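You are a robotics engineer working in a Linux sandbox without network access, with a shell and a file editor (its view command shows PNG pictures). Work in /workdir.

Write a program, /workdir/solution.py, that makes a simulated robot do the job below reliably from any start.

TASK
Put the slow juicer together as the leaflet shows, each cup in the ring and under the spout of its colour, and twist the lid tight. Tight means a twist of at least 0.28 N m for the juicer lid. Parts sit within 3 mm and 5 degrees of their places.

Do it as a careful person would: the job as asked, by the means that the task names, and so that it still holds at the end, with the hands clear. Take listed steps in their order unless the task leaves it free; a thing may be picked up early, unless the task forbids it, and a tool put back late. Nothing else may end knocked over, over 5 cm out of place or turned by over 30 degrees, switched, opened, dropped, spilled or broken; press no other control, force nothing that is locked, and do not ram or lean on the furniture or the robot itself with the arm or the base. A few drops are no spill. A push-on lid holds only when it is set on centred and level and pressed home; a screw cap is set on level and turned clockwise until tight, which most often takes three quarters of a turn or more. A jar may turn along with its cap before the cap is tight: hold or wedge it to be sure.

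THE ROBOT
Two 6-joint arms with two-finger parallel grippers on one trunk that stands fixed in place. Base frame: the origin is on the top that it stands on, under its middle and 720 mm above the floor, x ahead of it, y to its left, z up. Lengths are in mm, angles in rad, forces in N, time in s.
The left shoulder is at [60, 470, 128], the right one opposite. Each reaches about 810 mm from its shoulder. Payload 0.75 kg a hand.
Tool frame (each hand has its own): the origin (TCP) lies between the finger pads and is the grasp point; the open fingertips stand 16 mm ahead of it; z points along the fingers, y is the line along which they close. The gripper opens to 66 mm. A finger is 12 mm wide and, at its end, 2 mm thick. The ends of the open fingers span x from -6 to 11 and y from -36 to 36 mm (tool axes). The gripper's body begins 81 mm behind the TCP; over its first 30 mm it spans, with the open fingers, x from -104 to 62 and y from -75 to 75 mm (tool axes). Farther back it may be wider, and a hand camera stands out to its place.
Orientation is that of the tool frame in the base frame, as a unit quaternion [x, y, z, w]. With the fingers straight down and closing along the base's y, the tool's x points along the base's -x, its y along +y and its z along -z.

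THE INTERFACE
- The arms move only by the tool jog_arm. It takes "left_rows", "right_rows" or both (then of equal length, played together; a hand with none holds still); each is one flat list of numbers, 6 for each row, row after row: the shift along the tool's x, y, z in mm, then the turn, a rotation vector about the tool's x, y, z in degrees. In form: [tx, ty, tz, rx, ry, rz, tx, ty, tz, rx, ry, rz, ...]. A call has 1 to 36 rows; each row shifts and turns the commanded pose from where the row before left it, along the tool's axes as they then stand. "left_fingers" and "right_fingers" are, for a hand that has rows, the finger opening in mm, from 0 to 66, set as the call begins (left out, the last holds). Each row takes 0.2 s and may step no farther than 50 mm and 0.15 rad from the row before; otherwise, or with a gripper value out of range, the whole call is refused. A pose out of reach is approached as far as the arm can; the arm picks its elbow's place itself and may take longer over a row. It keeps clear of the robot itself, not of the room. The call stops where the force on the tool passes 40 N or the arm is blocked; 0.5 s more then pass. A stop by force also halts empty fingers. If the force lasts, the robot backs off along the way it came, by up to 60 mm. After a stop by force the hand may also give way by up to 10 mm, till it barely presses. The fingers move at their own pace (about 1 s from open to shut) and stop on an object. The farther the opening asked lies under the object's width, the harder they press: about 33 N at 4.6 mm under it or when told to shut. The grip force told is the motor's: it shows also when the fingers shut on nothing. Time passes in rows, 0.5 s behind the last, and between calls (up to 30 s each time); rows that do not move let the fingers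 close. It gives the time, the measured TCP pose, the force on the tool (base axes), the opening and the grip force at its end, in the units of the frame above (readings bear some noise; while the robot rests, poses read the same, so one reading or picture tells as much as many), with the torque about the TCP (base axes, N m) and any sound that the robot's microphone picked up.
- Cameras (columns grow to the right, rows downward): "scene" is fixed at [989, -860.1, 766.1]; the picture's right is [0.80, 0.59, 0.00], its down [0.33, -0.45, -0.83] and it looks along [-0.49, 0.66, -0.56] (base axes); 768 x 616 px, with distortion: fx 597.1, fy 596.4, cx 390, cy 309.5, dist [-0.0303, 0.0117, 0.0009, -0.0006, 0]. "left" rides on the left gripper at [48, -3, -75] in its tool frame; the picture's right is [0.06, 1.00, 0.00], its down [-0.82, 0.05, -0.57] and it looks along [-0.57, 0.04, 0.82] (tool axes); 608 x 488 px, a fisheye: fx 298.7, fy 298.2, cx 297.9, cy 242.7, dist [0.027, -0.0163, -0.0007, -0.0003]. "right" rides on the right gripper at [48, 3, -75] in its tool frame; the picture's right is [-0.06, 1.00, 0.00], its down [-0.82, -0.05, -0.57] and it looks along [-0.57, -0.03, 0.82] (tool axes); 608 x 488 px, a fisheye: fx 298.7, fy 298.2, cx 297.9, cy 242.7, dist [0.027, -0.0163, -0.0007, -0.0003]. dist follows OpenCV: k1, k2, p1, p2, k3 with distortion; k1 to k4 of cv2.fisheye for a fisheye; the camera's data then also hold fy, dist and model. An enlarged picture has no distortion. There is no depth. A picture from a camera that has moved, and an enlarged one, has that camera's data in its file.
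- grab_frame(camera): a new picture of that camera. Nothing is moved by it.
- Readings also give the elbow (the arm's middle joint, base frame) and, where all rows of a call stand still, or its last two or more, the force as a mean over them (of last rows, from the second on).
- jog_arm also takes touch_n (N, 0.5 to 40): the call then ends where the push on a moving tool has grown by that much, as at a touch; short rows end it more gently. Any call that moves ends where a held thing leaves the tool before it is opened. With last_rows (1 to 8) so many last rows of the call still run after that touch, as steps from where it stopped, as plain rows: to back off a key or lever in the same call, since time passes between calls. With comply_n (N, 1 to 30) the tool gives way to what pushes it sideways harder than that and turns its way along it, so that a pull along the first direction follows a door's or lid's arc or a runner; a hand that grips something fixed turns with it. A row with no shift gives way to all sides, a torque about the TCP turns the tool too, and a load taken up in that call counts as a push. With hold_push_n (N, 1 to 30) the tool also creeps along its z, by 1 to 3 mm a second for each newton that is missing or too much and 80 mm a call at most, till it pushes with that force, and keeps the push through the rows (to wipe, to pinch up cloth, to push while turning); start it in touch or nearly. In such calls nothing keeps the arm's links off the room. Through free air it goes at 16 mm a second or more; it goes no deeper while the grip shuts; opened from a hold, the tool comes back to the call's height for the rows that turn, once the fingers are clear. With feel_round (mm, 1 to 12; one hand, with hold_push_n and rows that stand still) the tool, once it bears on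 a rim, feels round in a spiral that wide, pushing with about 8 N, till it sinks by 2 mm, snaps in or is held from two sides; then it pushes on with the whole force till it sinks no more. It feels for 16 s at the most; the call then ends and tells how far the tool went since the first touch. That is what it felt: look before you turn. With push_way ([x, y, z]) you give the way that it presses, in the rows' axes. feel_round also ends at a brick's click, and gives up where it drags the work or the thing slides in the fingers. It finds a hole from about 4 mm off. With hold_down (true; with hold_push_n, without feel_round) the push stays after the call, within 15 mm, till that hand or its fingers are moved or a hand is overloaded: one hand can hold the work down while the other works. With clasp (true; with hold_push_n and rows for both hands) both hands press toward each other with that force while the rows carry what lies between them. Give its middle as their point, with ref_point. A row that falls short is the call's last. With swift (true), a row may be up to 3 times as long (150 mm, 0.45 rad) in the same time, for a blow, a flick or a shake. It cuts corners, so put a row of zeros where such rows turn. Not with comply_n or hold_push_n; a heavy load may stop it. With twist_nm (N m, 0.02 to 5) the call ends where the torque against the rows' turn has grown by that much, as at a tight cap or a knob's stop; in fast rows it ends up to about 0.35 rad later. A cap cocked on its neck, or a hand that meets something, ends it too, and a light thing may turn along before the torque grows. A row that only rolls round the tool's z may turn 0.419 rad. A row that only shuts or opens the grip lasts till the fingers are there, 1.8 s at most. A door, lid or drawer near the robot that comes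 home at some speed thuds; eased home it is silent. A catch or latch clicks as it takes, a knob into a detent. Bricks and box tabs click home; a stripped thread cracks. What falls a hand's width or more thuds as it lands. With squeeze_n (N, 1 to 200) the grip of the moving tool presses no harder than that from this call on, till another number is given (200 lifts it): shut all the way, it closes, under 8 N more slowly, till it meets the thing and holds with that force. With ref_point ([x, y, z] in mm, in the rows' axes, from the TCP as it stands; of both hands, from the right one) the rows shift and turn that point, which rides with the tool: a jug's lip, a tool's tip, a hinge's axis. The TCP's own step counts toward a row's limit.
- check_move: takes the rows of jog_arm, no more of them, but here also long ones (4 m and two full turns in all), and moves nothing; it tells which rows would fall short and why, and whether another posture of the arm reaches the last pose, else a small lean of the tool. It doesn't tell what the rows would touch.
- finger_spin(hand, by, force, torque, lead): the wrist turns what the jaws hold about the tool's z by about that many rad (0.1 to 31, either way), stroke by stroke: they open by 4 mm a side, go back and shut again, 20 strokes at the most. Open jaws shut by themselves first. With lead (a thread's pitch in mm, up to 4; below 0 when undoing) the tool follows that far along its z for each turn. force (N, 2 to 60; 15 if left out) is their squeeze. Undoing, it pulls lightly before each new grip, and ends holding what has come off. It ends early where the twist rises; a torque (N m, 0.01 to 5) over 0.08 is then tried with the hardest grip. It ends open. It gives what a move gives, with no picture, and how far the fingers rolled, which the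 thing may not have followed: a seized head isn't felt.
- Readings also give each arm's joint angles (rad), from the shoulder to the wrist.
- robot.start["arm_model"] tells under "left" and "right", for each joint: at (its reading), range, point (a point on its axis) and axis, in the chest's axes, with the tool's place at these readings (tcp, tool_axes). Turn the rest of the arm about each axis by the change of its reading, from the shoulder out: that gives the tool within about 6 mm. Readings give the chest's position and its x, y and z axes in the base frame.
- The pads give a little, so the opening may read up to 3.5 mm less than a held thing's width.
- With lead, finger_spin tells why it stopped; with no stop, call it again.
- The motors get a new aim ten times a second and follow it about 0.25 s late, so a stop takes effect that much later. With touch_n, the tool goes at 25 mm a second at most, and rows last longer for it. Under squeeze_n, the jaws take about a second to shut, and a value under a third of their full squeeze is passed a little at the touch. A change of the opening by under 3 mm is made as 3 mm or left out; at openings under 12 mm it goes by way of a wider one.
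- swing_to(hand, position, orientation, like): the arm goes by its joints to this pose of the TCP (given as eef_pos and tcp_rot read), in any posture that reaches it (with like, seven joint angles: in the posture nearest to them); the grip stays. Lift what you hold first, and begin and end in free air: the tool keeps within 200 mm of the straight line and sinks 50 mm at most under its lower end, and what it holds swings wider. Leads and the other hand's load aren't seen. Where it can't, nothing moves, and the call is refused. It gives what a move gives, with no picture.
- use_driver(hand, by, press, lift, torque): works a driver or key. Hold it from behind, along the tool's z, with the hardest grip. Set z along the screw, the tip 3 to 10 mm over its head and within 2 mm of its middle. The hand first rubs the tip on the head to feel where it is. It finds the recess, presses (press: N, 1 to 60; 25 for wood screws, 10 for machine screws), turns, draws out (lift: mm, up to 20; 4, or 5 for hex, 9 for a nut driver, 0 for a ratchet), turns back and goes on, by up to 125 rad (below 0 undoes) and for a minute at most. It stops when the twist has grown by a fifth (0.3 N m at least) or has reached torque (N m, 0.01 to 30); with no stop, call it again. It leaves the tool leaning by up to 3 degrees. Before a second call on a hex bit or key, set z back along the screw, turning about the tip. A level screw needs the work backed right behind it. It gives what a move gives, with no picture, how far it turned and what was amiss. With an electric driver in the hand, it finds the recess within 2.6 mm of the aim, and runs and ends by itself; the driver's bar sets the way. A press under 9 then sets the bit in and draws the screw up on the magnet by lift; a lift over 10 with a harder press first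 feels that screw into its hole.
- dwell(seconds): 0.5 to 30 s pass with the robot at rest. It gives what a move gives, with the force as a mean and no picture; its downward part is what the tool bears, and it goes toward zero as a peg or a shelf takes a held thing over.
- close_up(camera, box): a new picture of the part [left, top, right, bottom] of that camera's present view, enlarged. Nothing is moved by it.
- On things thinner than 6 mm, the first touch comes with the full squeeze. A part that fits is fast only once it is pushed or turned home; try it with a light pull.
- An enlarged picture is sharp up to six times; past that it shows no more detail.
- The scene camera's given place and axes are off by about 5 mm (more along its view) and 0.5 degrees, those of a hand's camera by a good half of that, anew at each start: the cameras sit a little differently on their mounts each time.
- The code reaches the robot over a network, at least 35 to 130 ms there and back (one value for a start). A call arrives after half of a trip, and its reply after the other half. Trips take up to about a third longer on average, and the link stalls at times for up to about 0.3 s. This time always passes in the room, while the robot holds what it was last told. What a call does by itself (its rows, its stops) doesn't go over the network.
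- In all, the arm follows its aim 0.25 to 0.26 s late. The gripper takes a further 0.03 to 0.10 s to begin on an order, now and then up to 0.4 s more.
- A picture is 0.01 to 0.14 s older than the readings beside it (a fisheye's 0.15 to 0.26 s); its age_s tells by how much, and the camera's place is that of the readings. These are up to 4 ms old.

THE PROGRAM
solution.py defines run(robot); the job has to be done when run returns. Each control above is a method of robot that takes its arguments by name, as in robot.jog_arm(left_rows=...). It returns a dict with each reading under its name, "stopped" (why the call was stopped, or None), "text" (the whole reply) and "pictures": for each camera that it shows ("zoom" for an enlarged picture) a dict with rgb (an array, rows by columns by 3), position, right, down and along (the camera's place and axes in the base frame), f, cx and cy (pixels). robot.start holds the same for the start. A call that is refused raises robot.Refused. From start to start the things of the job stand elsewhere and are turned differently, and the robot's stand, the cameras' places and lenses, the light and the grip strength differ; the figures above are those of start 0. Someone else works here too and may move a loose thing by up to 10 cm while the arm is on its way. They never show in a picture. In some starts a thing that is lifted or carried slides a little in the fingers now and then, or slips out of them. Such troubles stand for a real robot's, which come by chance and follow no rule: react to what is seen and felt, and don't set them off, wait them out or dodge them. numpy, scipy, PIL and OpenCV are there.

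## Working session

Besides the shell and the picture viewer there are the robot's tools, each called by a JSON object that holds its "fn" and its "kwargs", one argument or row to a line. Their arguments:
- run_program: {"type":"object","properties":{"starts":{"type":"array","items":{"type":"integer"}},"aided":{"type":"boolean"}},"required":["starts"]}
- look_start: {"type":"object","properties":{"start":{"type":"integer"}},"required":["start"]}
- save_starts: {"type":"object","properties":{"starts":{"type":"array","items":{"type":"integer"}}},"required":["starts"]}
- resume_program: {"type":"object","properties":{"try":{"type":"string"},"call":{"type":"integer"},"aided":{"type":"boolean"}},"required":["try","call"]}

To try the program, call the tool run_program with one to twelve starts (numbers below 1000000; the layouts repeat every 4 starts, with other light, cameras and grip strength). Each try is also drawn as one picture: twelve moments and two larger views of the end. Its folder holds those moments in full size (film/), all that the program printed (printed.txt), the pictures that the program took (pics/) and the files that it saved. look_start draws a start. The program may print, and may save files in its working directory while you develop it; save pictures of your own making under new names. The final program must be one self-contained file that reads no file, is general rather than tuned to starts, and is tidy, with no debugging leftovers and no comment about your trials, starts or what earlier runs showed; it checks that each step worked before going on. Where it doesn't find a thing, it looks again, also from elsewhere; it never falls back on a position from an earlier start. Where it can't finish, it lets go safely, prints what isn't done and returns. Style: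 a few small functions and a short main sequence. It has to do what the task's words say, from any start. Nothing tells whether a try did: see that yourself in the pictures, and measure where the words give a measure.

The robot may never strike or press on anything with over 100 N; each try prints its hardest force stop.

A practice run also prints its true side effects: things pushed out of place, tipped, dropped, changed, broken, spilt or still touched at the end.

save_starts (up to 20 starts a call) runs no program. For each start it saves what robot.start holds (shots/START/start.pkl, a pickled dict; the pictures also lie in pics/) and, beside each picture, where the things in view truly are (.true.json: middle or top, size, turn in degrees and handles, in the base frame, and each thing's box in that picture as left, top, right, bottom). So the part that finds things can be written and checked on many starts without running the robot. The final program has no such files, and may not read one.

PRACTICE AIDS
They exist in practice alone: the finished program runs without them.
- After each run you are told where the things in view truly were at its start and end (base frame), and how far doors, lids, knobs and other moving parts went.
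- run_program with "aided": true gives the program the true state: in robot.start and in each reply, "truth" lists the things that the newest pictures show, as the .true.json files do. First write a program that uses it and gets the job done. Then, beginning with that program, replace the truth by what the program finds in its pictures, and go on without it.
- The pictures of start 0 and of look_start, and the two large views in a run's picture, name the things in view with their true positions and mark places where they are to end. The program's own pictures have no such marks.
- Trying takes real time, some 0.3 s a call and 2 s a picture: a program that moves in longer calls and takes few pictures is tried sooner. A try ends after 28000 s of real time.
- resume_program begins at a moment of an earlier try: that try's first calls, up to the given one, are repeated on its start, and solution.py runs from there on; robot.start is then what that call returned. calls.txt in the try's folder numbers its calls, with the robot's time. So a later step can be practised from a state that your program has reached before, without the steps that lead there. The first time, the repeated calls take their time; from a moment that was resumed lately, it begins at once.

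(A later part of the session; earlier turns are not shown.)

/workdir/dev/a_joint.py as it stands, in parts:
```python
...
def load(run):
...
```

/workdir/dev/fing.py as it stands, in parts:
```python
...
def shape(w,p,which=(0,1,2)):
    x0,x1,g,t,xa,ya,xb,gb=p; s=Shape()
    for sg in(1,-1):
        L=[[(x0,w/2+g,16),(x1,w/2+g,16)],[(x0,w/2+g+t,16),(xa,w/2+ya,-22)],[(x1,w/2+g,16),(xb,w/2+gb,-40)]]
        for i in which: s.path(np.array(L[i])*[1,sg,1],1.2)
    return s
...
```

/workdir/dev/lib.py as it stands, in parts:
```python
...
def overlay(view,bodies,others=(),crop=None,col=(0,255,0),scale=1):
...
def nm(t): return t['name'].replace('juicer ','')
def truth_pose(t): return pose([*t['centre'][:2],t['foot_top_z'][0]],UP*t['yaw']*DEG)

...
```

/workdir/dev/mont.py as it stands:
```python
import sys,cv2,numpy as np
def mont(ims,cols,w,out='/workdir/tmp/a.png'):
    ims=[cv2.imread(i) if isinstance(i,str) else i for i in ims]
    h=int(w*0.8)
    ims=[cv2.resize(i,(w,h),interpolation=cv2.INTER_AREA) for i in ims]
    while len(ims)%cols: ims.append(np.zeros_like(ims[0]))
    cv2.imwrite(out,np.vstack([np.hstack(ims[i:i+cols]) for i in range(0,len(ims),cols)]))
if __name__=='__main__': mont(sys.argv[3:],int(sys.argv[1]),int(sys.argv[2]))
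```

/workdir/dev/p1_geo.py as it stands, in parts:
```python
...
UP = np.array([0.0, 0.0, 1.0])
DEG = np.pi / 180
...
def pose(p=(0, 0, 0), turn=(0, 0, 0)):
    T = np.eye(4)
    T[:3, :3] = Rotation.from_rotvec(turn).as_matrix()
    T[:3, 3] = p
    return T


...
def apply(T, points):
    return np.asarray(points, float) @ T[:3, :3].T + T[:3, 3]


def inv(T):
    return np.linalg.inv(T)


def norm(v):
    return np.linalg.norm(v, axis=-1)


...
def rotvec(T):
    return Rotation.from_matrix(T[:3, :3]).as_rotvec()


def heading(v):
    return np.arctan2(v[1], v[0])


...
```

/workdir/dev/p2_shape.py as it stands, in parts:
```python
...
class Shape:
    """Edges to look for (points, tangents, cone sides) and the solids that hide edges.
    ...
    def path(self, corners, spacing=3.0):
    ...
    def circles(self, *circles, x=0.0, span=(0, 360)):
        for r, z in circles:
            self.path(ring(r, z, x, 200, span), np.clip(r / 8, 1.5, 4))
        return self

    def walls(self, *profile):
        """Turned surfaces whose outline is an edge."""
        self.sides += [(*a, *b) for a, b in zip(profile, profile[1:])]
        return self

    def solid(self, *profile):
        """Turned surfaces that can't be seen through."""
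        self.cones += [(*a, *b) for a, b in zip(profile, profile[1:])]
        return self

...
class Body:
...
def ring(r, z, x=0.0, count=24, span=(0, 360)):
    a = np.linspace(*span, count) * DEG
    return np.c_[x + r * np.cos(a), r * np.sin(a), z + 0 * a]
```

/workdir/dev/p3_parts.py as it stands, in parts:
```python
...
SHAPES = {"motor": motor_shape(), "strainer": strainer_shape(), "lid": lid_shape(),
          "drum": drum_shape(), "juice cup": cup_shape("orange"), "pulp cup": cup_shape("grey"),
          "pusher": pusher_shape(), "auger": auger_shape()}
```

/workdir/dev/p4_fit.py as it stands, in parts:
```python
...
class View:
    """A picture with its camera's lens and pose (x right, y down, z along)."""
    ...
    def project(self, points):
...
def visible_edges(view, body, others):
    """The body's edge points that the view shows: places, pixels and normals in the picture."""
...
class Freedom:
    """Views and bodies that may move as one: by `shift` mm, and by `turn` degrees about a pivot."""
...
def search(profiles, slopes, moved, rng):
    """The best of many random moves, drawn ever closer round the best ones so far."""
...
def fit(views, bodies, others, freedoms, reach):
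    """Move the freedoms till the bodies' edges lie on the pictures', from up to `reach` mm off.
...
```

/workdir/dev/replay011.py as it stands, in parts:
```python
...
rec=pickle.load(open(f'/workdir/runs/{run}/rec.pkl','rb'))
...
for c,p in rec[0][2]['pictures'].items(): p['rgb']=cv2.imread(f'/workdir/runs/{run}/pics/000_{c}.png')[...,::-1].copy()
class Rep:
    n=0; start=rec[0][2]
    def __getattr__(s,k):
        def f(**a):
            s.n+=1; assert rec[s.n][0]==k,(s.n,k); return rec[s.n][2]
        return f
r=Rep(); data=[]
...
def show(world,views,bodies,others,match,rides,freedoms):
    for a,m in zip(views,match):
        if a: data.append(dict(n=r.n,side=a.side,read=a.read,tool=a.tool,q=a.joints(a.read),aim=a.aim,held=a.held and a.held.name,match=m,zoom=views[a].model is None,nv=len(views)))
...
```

View /workdir/tmp/a.png

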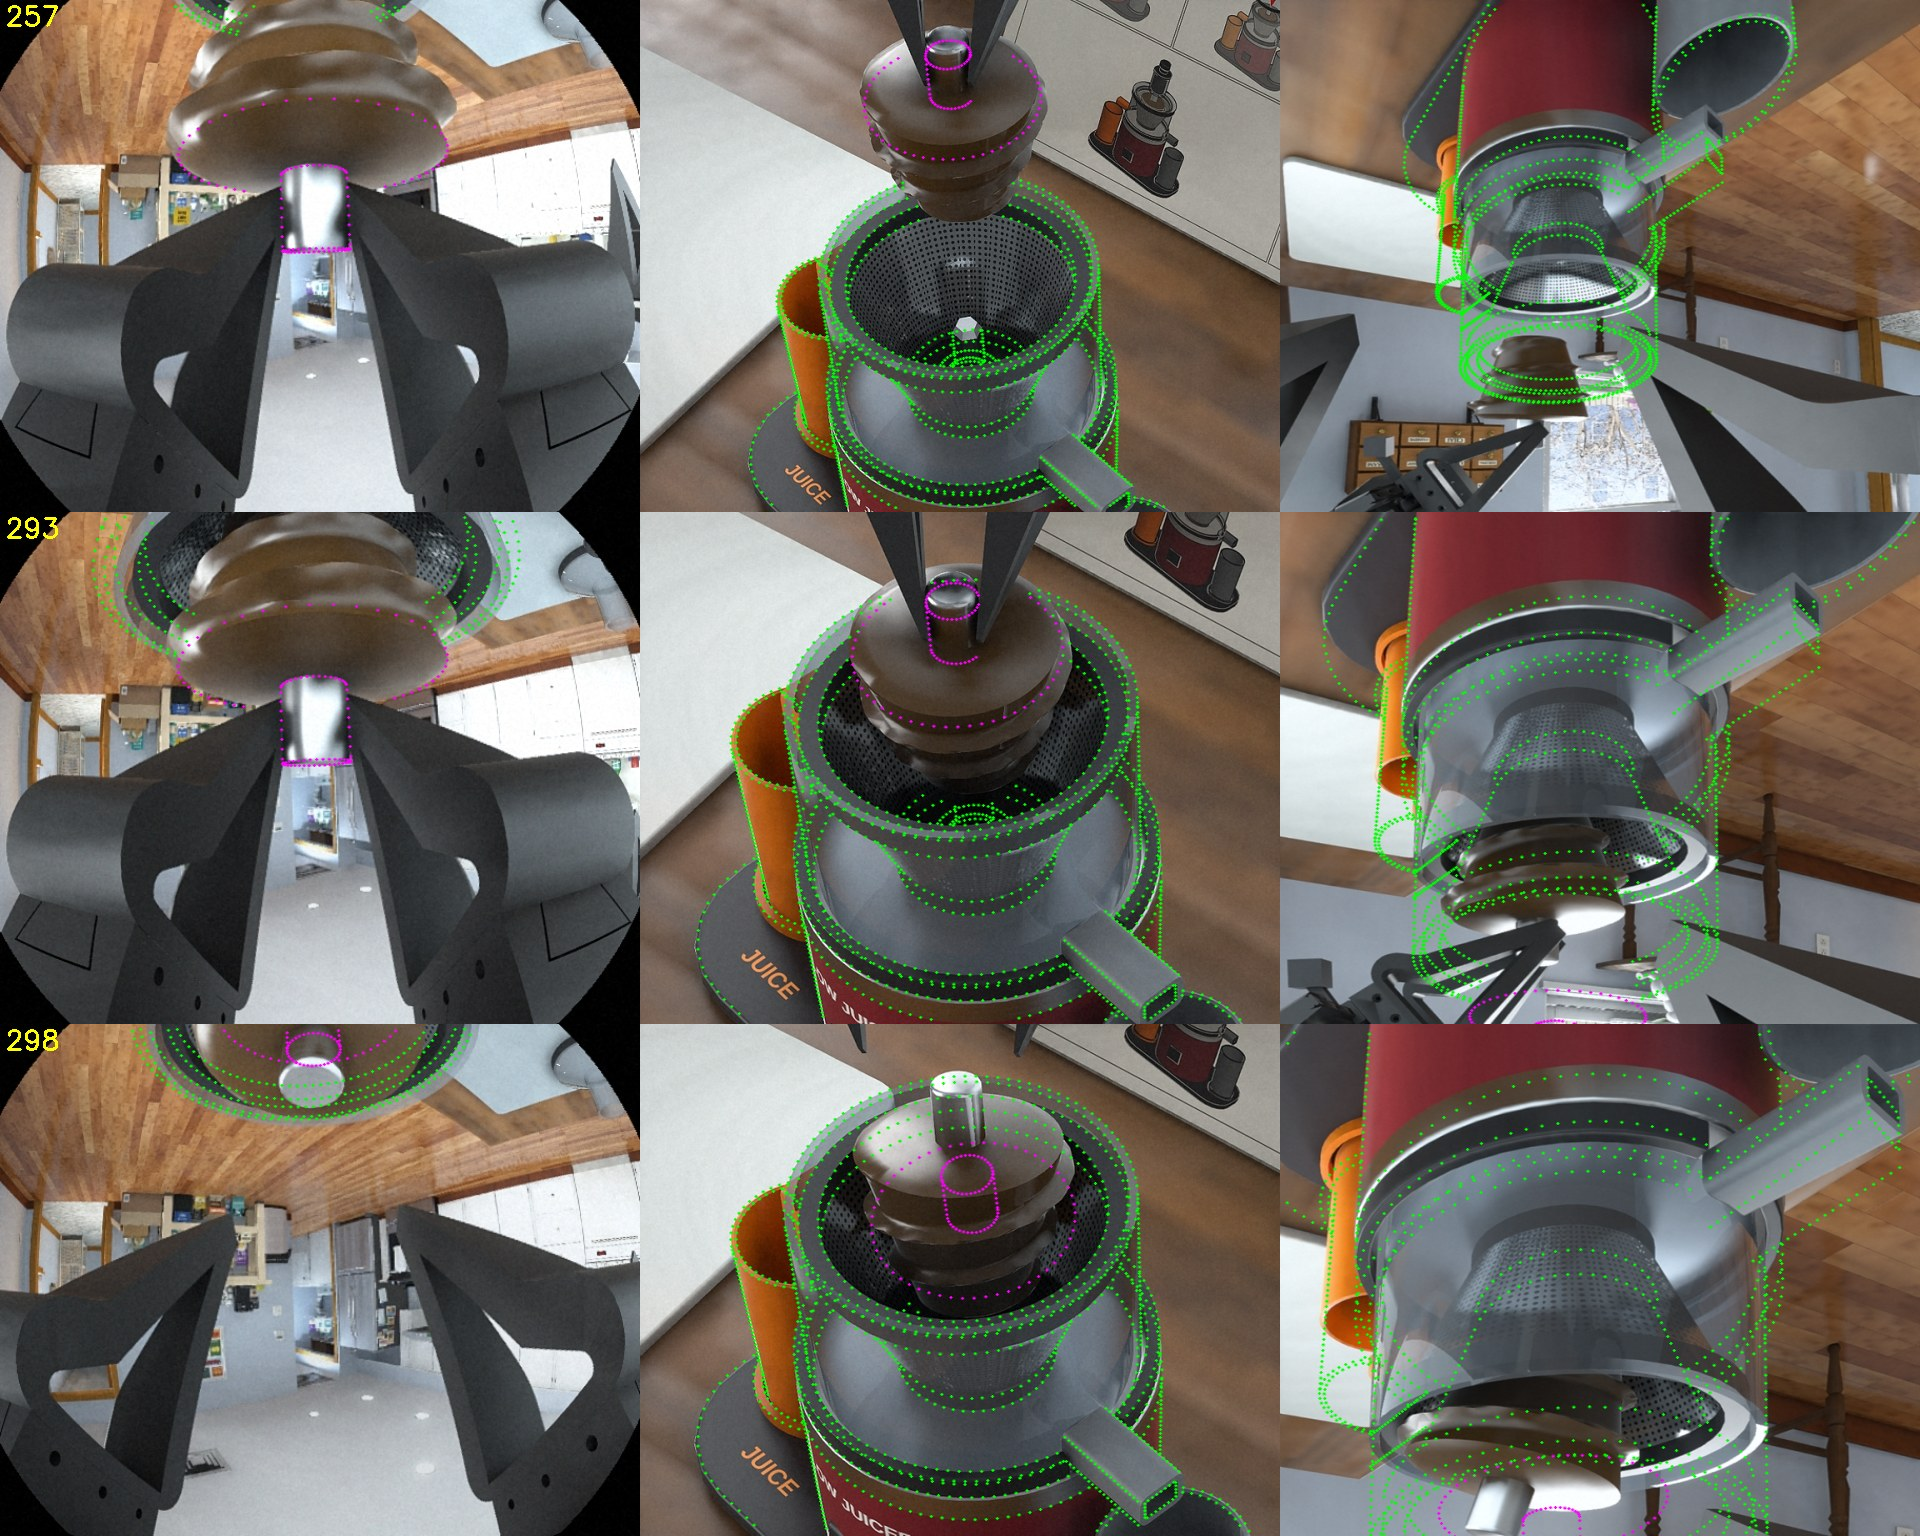

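```bash
cd /workdir; grep -E "look [a-z ]+ l:" runs/011_start2/log.txt | sed -E 's/first \[[^]]*\]//; s/ +/ /g; s/est.*//' | cut -c1-150 | head -24;  python3 - <<'E'
import cv2,numpy as np,re
ns=[int(l.split('|')[0][1:]) for l in open('/workdir/runs/011_start2/log.txt') if re.search('look [a-z ]+ l:',l)]
print(ns)
import sys; sys.path.insert(0,'dev')
from mont import mont
mont([cv2.imread(f'/workdir/runs/011_start2/look{n:04d}.jpg')[:,:640] for n in ns[:3]+ns[4:6]+ns[10:14]],3,620)
E
```

```text
[14|4] look motor l:77,71,85,81 [ 1.4 -2. -1.1 2. 2. -0.9] 
[60|77] look pulp cup l:94,79,94|s:97,88,94 [-0.2 -3.2 -2.5 -0.7 0.3 -2.1] [0. 0. 0. 0. 0. 0.] 
[62|81] look pulp cup l:91,94,93 [-0.5 -0.3 0.7 0.2 -0.1 0.2] [-0.4 0.1 0. 0. 0. 0. ] 
[69|91] look pulp cup l:85,87 [-0.3 -1.1 -0.2 -0.2 -0. -0.2] [-0.1 -0.1 0. 0. 0. 0. ] 
[73|95] look pulp cup l:79,93|s:95,90 [ 0.6 0.6 -0.3 0.1 -0.1 -0. ] [-1.2 -2.8 -0.1 -0.2 -0. 0.2] 
[76|102] look pulp cup l:85,89|s:97,91,93 [ 4.8 -0.1 -2.4 -0.2 1.5 -0.1] [-0. -0. 0.1 -0. -0. -0. ] [-0.1 -0.1 -0.1 0. 0. 0. ] 
[82|109] look pulp cup l:87,81|s:99,91,93 [-0.8 -0.4 0.9 0.3 -0.1 -0.1] [-0. -0.1 0.1 -0.2 -0. 0.1] [-0. 0. -0.1 0. 0. 0. ] 
[87|118] look pulp cup l:87,82|s:97,92,95 [ 0.3 0.4 -0. 0.1 -0. -0. ] [-0. 0. 0. -0. 0. -0.] [-0.1 -0.1 -0.2 0. 0. 0. ] 
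[95|125] look pulp cup l:86,79|s:99,91,92 [-0.6 -0.4 -0.1 0.1 -0. -0. ] [ 0. -0.1 0.2 1. 0.1 0.1] [-0.1 0. -0. 0. 0. 0. ] 
[99|129] look pulp cup l:92,84|s:99,91,93 [ 0.8 0.4 -0.9 -0. -0.2 0.2] [ 0.3 0.2 -0.3 -0. 0.1 0.2] [-0.1 -0.1 -0.2 0. 0. 0. ] 
[117|156] look motor l:77,54,88,80 [-1.9 0.9 -2.6 -0. -0.5 -0.5] 
[173|220] look strainer l:98,74,54,70|s:91,83,62 [ 0.9 -4.8 4.3 -1.5 -0.2 -0.9] [-0.3 -0. -0.4 0. 0. 0. ] 
[176|226] look strainer l:90,74,74,67 [ 0.4 -0.5 0.5 0. 0. -0.1] [ 0.1 -0.1 -0.6 0. 0. 0. ] 
[182|239] look strainer l:83,84,87 [ 0.1 -0.2 0.3 -0.4 -0.2 0. ] [-0.1 -0.3 -0.1 0. 0. 0. ] 
[186|242] look strainer l:86,79,49,78|s:94,93,99,73 [-0.4 -0.1 -0.9 0.4 0. 0.1] [ 0.8 -0.1 0.2 0.2 0.8 2.3] 
[193|254] look strainer l:83,91|s:97,86,84,99,84|r:93,85,95,88,69 [ 4.7 3.9 -5.6 1.7 0.1 -0.6] [ 0.5 -0.1 -0.2 -0.4 0.2 0.2] [-0. 0. -0. 0.2 -0.4 0. ]
[199|262] look strainer l:83,87|s:97,86,84,93,78|r:88,84,95,88,65 [-0.7 -0.1 -0.6 0. 0.1 -0.2] [-0.1 -0.3 -0.1 -0. 0.1 0.1] [-0.1 -0. 0. 0.1 -0.2 -0.1
[210|273] look strainer l:83,68,84|s:92,82,85,92,78|r:91,77,91,86,73 [-2.2 -0.7 0.7 -0.4 0.1 -0.3] [-0.2 -0.5 0.1 0.1 0. 0. ] [-0.1 -0.1 0. 0.1 -0.2 0
[217|286] look strainer l:84,67,37|s:90,82,88,94,44|r:88,74,88,87,52 [ 0.4 0.4 -0.5 -0.1 -0.2 0.1] [-0.6 -0.4 0.4 0.1 -0. 0. ] [-0. -0. -0.1 0.1 -0. 0
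[221|290] look strainer l:82,70,40|s:90,86,87,88,40|r:89,75,90,83,56 [-0.1 0.1 0.3 0.1 0. -0. ] [-0.3 -0.1 0.1 0. -0. 0. ] [-0. 0. -0. 0. -0. 0.] [0. 
[229|295] look strainer l:72,39,64|s:87,81,87,95,67|r:81,75,92,80,54 [0.2 0.4 0.6 0. 0.1 0. ] [-0.3 0.2 0.2 -0. -0.1 0. ] [-0.6 -0.3 0. -0.1 -0.1 -0.1
[234|299] look strainer l:84,70,90|s:88,84,89,99,82|r:77,74,92,87,73 [ 0.3 -0.9 -0.4 0.3 -0.1 0.1] [ 0.4 -0.2 -0.2 0.1 0.1 0. ] [ 1.6 1.7 0. 0.1 0. -0
[253|326] look motor l:83,86,65,61,83 [ 2.6 2.9 1.6 0.3 -0.7 2.2] 
[302|381] look lid l:72,76,57,67,77,76,34|s:86,65 [ 1.8 -5.6 6.3 -2.7 1.1 -1.7] [0.2 0.1 0.4 0. 0. 0. ] 
[14, 60, 62, 69, 73, 76, 82, 87, 95, 99, 117, 173, 176, 182, 186, 193, 199, 210, 217, 221, 229, 234, 253, 302, 305, 311, 315, 323, 331, 338, 343, 350, 355, 359]
```

View /workdir/tmp/a.png

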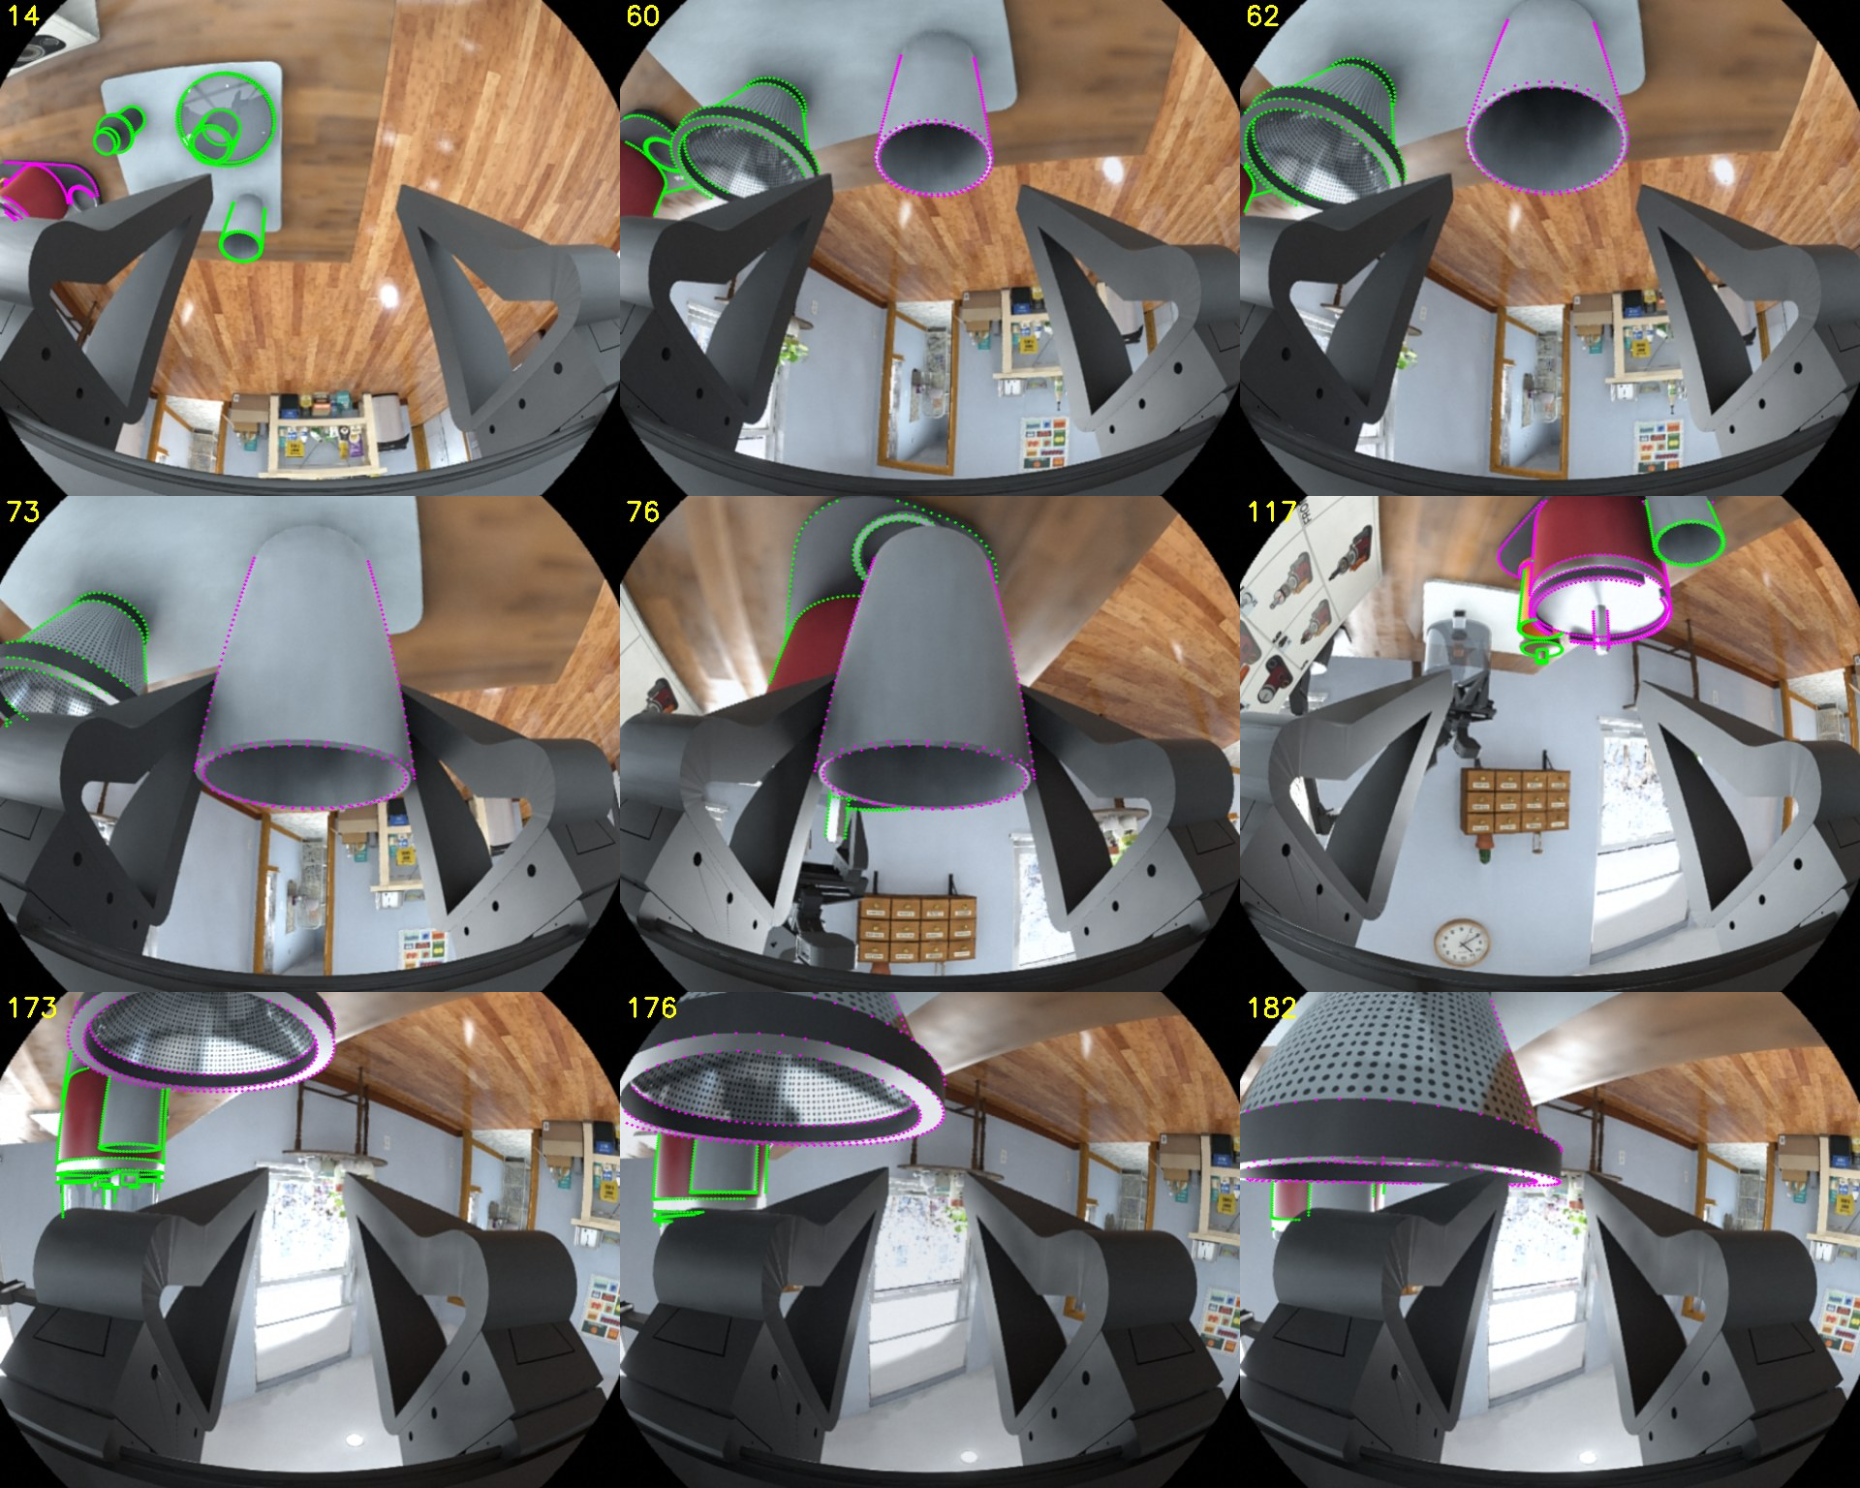

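```bash
cd /workdir; python3 - <<'E'
s=open('dev/replay011.py').read()
s=s.replace("""    for a,m in zip(views,match):""","""    looks.append(dict(n=r.n,run=run,parts={n:p.T for n,p in world.parts.items()},mounted=[p.name for p in world.mounted],bodies=[b.name for b in bodies],match=match,
        arms={a.side:dict(read=a.read,error=a.error,camera=a.camera,width=a.width,held=a.held and a.held.name,in_hand=a.in_hand) for a in world.arms},
        views={(a.side if a else None):dict(T=v.T,file=ids[id(v.rgb)],focal=v.focal,middle=v.middle,model=v.model,dist=v.dist) for a,v in views.items()},
        truth={t['name'].replace('juicer ',''):t for t in rec[r.n][2].get('truth') or []}))
    for a,m in zip(views,match):""")
s=s.replace("class Rep:","ids={id(list(rec[n][2]['pictures'].values())[0]['rgb']):f for n,f in zip(calls,files)}; looks=[]\nclass Rep:")
s+="pickle.dump(looks,open(f'/workdir/tmp/looks_{run}.pkl','wb'))\n"
open('dev/replay011.py','w').write(s)
E
(python3 dev/replay011.py 011_start4 & python3 dev/replay011.py 011_start2; wait; python3 dev/replay011.py 011_start5)
cat >> dev/lib.py <<'E'

def mkview(d):
    v=View.__new__(View); v.T=d['T'].copy(); v.focal,v.middle,v.model,v.dist=d['focal'],d['middle'],d['model'],d['dist']
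    v.rgb=cv2.imread(d['file'])[...,::-1].copy(); v.size=np.array(v.rgb.shape[1::-1]); v.blurs={}; return v
def looks(run): return {l['n']:l for l in pickle.load(open(f'/workdir/tmp/looks_{run}.pkl','rb'))}
E
python3 - <<'E'
exec(open('/workdir/dev/lib.py').read())
ims=[]
for run in('011_start4','011_start5','011_start2'):
    L=[l for l in looks(run).values() if l['bodies'][0]=='auger' and len(l['views'])==3]
    l=L[1]; print(run,l['n'],l['match'][:,0],l['truth']['auger']['centre'],l['truth']['auger']['size'],l['truth']['auger']['yaw'])
    b=Body(SHAPES['auger'],l['parts']['auger'])
    for k in('left',None):
        v=mkview(l['views'][k]); c=v.project(apply(b.T,[0,0,40])); h=np.ptp(v.project(apply(b.T,np.r_[ring(42,0),ring(42,82)])),axis=0).max()*0.6
        s=310/h; sg=-1 if k else 1
        M=np.array([[sg*s,0,310-sg*s*c[0]],[0,sg*s,310-sg*s*c[1]]])
        im=cv2.warpAffine(v.rgb[...,::-1].copy(),M,(620,620),flags=cv2.INTER_CUBIC)
        for p in visible_edges(v,b,[b])[1]: cv2.circle(im,tuple(int(x) for x in (M@[*p,1])*16),20,(255,0,255),-1,cv2.LINE_AA,4)
        ims.append(im)
cv2.imwrite('/workdir/tmp/a.png',np.vstack([np.hstack(ims[::2]),np.hstack(ims[1::2])]))
E
```

```text
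Trouble('the pusher is not where it was')
359 360
417 418
413 414
011_start4 268 [0.4  0.87 0.74] [469.0, -51.0, 267.0] [80.0, 80.0, 85.0] 107.0
011_start5 265 [0.65 0.96  nan] [469.0, -47.0, 264.0] [80.0, 80.0, 85.0] 113.0
011_start2 264 [0.72 0.66 0.44] [493.0, -24.0, 264.0] [80.0, 80.0, 85.0] 139.0
```

View /workdir/tmp/a.png

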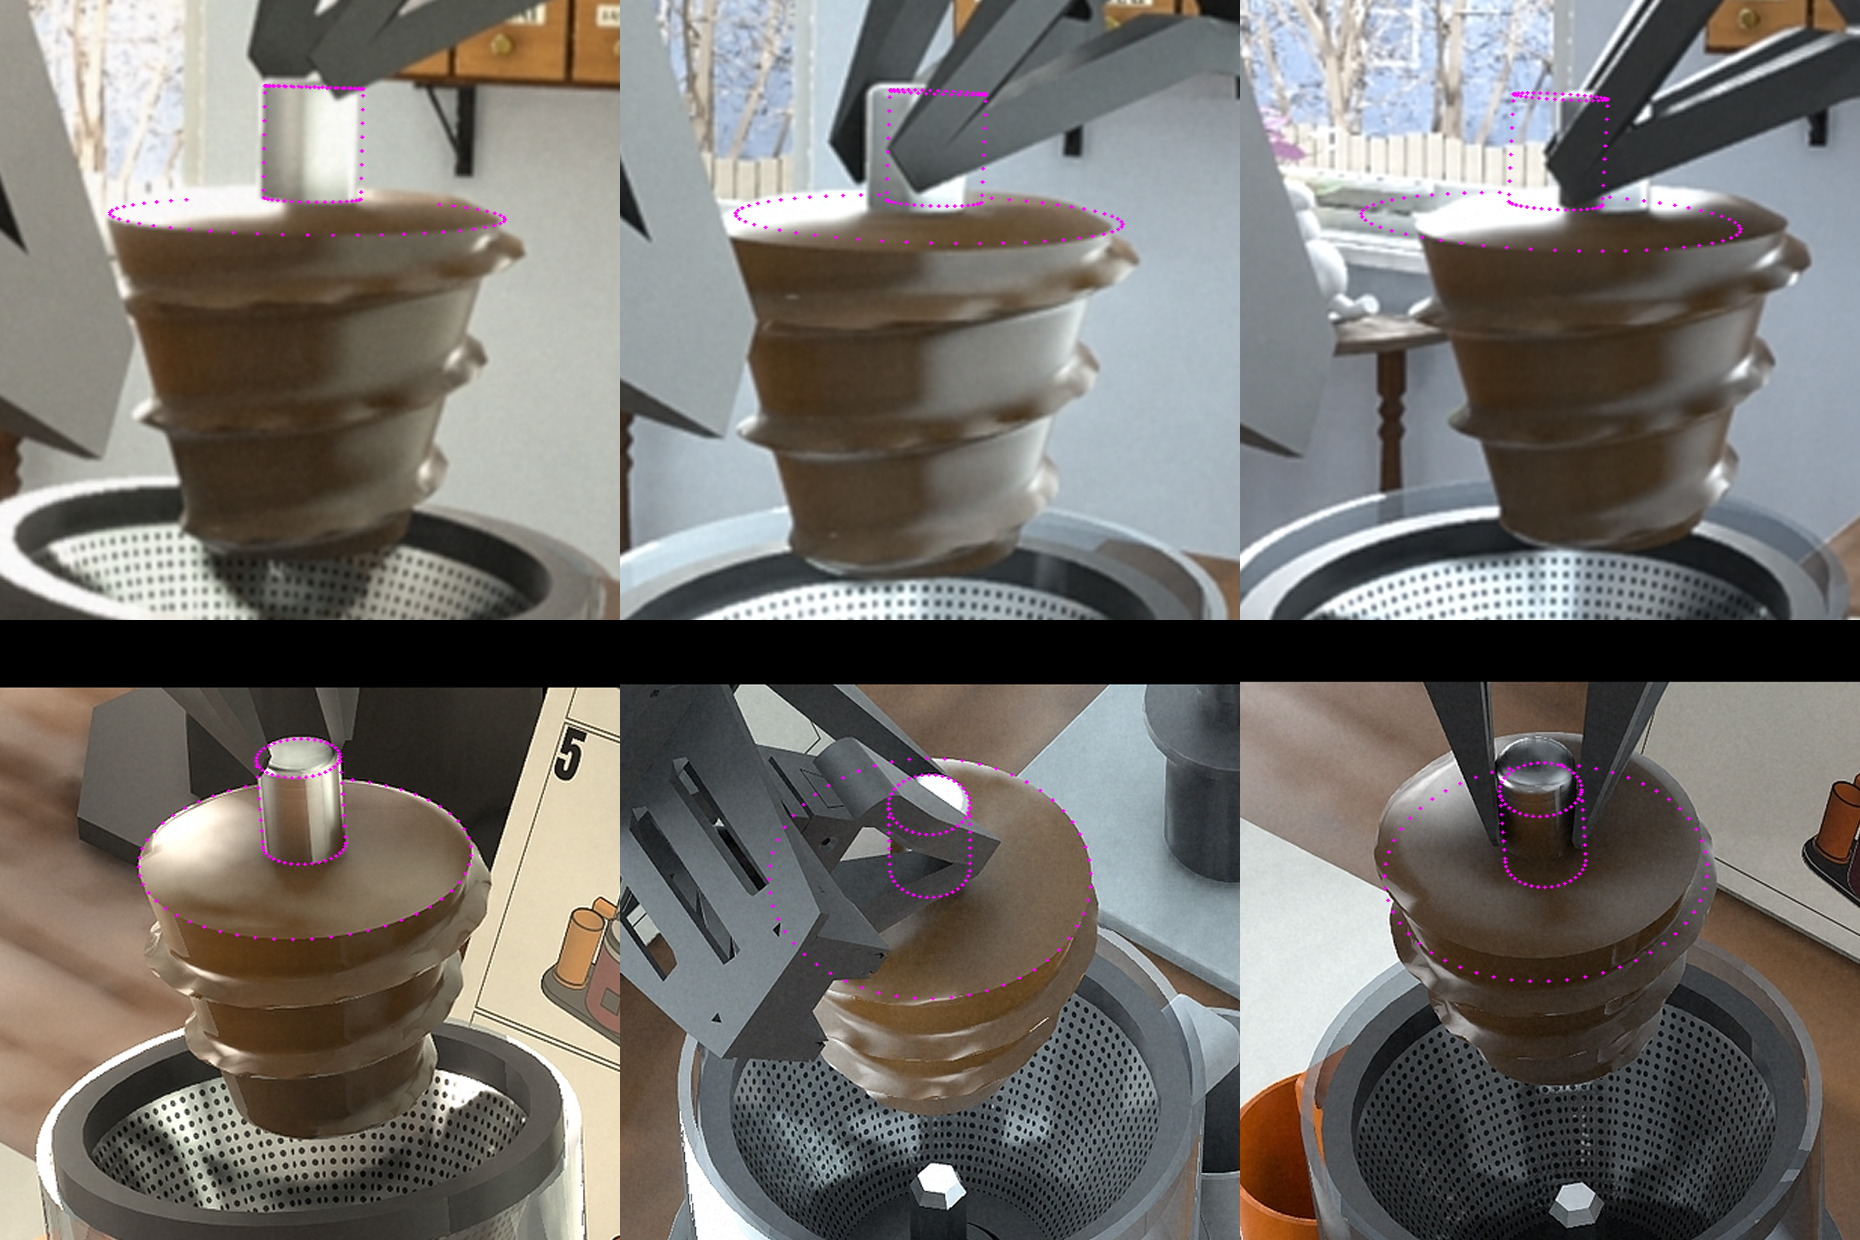

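```bash
cd /workdir; cat > dev/geo6.py <<'E'
exec(open('/workdir/dev/lib.py').read())
from scipy.optimize import minimize
data=[]
for f in sorted(glob.glob('/workdir/runs/006_start*/zooms.pkl')):
    for t,p in pickle.load(open(f,'rb')):
        if nm(t)=='auger':
            v=View(p); b=Body(SHAPES['auger'],truth_pose(t))
            m=fit([v],[b],[],[Freedom([v],b.T[:3,3],6,0)],20)
            print(f[14:26],t['centre'],t['foot_top_z'],t['yaw'],m[0]); 
            if m[0,0]>0.8: data.append((v,b.T))
for run in('011_start4','011_start5','011_start2'):
    for l in looks(run).values():
        if l['bodies'][0]=='auger' and 'auger' in l['truth'] and l['truth']['auger']['foot_top_z'][0]>200:
            for k in ('left',None):
                if k not in l['views']: continue
                v=mkview(l['views'][k]); T=l['parts']['auger'].copy(); t=l['truth']['auger']
                T=T@pose(turn=(t['yaw']*DEG-heading(T[:,0]))*UP); b=Body(SHAPES['auger'],T)
                m=fit([v],[b],[],[Freedom([b],apply(T,[0,0,60]),4,1*np.array([1,1,0]))],16)
                print(run,l['n'],k,m[0],t['yaw'])
                if m[0,0]>0.7: data.append((v,b.T))
pickle.dump(data,open('/workdir/tmp/auger.pkl','wb'))
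E
python3 dev/geo6.py
```

```text
006_start10/ [550.0, -273.0, 51.0] [8.0, 93.0] 93.0 [0.88]
006_start13/ [556.0, -289.0, 51.0] [8.0, 93.0] 97.0 [0.94]
006_start15/ [553.0, -280.0, 51.0] [8.0, 93.0] 90.0 [0.9]
006_start16/ [537.0, -280.0, 51.0] [8.0, 93.0] 90.0 [0.86]
006_start17/ [556.0, -289.0, 51.0] [8.0, 93.0] 97.0 [0.91]
006_start4/z [537.0, -280.0, 51.0] [8.0, 93.0] 90.0 [0.92]
006_start5/z [556.0, -289.0, 51.0] [8.0, 93.0] 97.0 [0.86]
006_start9/z [556.0, -289.0, 51.0] [8.0, 93.0] 97.0 [0.74]
011_start4 262 left [0.77] 106.0
011_start4 262 None [0.85] 106.0
011_start4 268 left [0.82] 107.0
011_start4 268 None [0.84] 107.0
011_start5 258 left [0.72] 112.0
011_start5 258 None [0.7] 112.0
011_start5 265 left [0.66] 113.0
011_start5 265 None [0.63] 113.0
011_start2 257 left [0.72] 139.0
011_start2 257 None [0.86] 139.0
011_start2 264 left [0.5] 139.0
011_start2 264 None [0.83] 139.0
011_start2 268 left [0.53] 138.0
011_start2 268 None [0.8] 138.0
```

```bash
cd /workdir; cat > dev/geo7.py <<'E'
exec(open('/workdir/dev/lib.py').read())
data=pickle.load(open('/workdir/tmp/auger.pkl','rb'))
# unwrap: for radial offset grid, sample the edge strength on (angle,z) of a cone; and side silhouettes in (r,z)
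ims=[]
for v,T in data:
    if len(ims)>=8: break
    eye=apply(inv(T),v.T[:3,3]); el=np.degrees(np.arctan2(eye[2]-30,norm(eye[:2])))
    if el>25: continue
    a=heading(eye)+np.pi/2
    r,z=np.meshgrid(np.arange(-45,45,0.1),np.arange(90,-8,-0.1))
    P=np.stack([r*np.cos(a),r*np.sin(a),z],-1); px=v.project(apply(T,P))
    im=cv2.remap(v.rgb[...,::-1].copy(),px.astype('f'),None,cv2.INTER_CUBIC)
    for k in range(-40,50,10): cv2.line(im,(450+k*10,0),(450+k*10,980),(0,255,0),1)
    for k in range(0,90,10): cv2.line(im,(0,900-k*10),(900,900-k*10),(0,255,0),1); cv2.putText(im,str(k),(0,898-k*10),0,0.7,(0,0,255),2)
    cv2.putText(im,f'right={np.degrees(a)%360:.0f} el={el:.0f}',(300,25),0,0.9,(0,0,255),2); ims.append(im)
print(len(ims))
cv2.imwrite('/workdir/tmp/a.png',np.hstack([ims[1],ims[2]]))
E
python3 dev/geo7.py
```

```text
4
```

View /workdir/tmp/a.png

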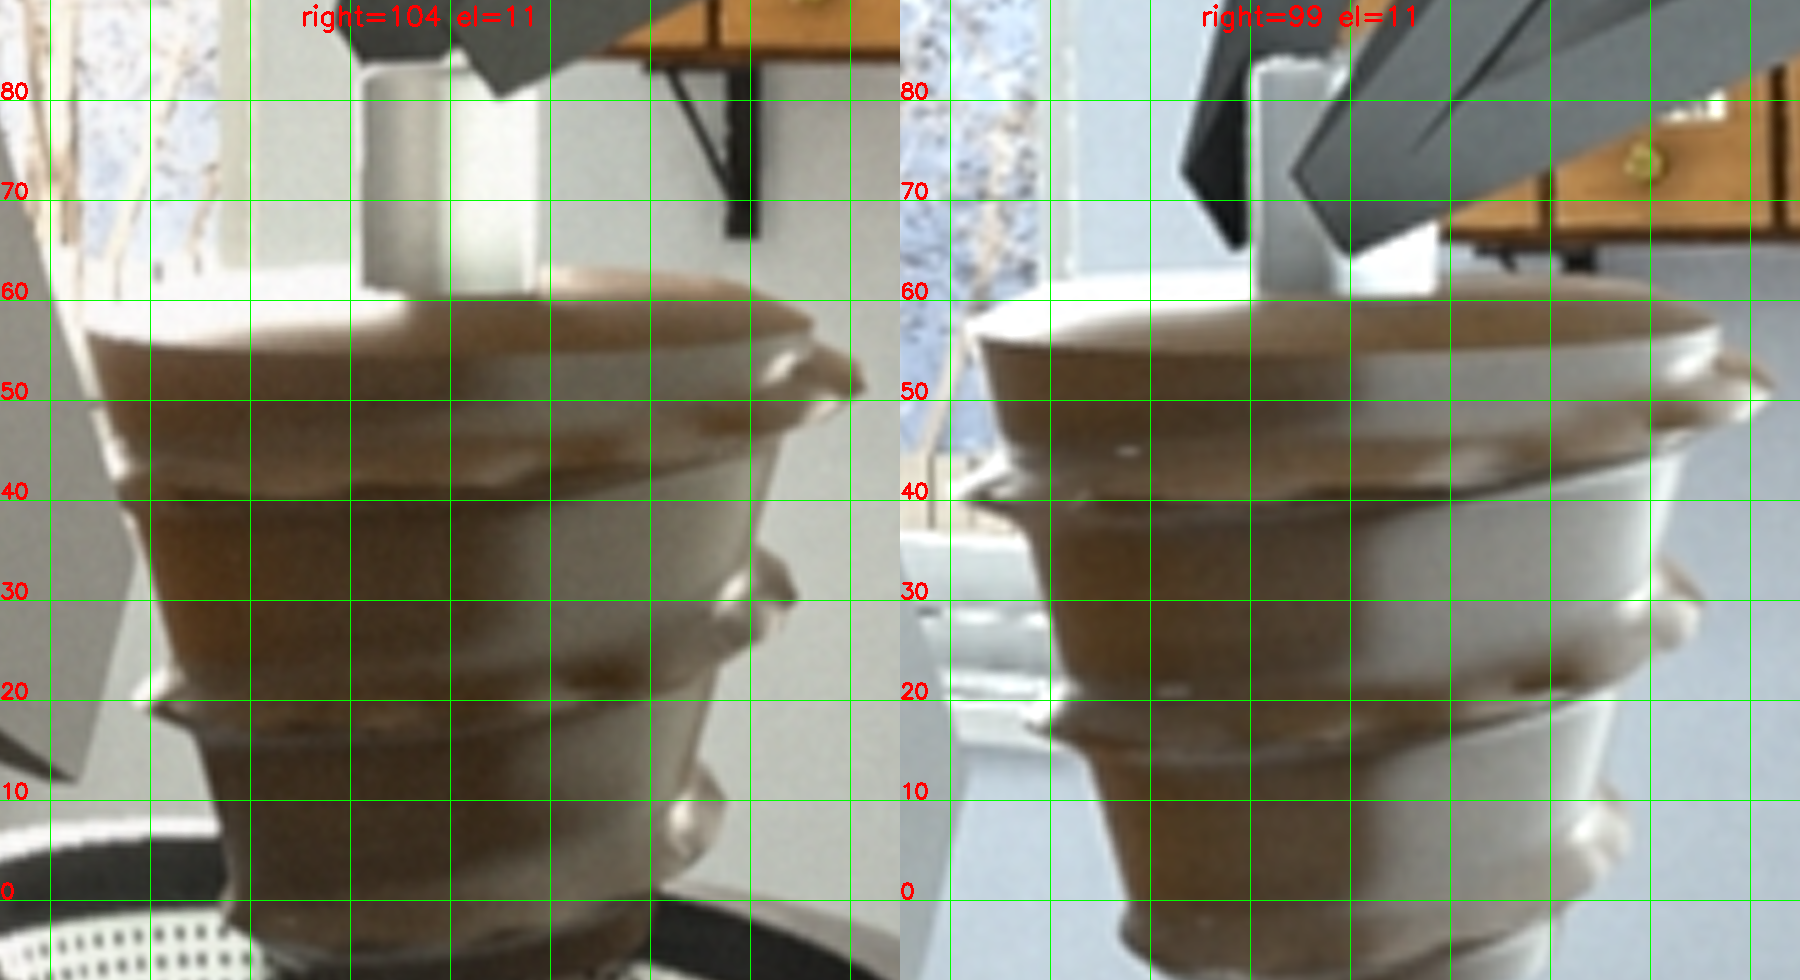

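```bash
cd /workdir; cat > dev/geo8.py <<'E'
exec(open('/workdir/dev/lib.py').read())
data=pickle.load(open('/workdir/tmp/auger.pkl','rb'))
def mk(z0=4.7,r0=24.1,k=0.326,top=84.3,lo=6,hi=54):
    z=np.linspace(lo,hi,120); a=(z-z0)/21*2*np.pi; r=r0+k*z
    return (Shape((41, 63), (9, 85),handed=True).circles((8.8, top), (9, 63), (36.3, 59.9),(21,0)).walls((9, 63), (9, 84))
            .path(np.c_[r*np.cos(a),r*np.sin(a),z])
            .solid((0, 0), (21, 0), (36.3, 59.9), (9, 63), (9, 84.5), (0, 84.5)))
def trial(sh,show=False):
    out=[]; ims=[]
    for v,T in data:
        T=T@pose((0,0,-1.8)); b=Body(sh,T@pose(turn=20*DEG*UP))
        m=fit([v],[b],[],[Freedom([b],apply(T,[0,0,60]),2,np.array([0.3,0.3,40]))],6)
        e=apply(inv(T),v.T[:3,3])
        out.append((np.degrees(np.arctan2(e[2]-30,norm(e[:2]))),np.degrees(heading(e)),rotvec(inv(T)@b.T)[2]/DEG,m[0,0]))
        if show: ims.append(overlay(v,[b],crop=1.15,col=(255,0,255)))
    if show: mont(ims[:4]+ims[7:11],4,470)
    return np.array(out)
o=trial(mk(),True); print(o)
E
python3 dev/geo8.py
```

```text
[[  54.49 -119.2    -7.87    0.77]
 [  36.42  -36.71  -28.85    0.75]
 [  32.2   -30.6   -28.58    0.74]
 [  47.15 -127.05  -22.41    0.7 ]
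 [  52.11  -29.99  -15.36    0.73]
 [  34.92  -30.28  -29.33    0.74]
 [  62.99 -142.54   12.16    0.78]
 [  12.38   12.69   -4.97    0.66]
 [  30.63  -59.37  -13.78    0.75]
 [  11.57   13.51   -9.73    0.69]
 [  29.82  -58.65  -24.59    0.83]
 [  11.15    9.13    3.23    0.71]
 [   8.17  -15.74  -30.06    0.7 ]
 [  42.28  -94.77   -0.04    0.65]
 [  43.64  -95.2    -4.64    0.72]
 [  44.93  -92.71   20.51    0.67]]
```

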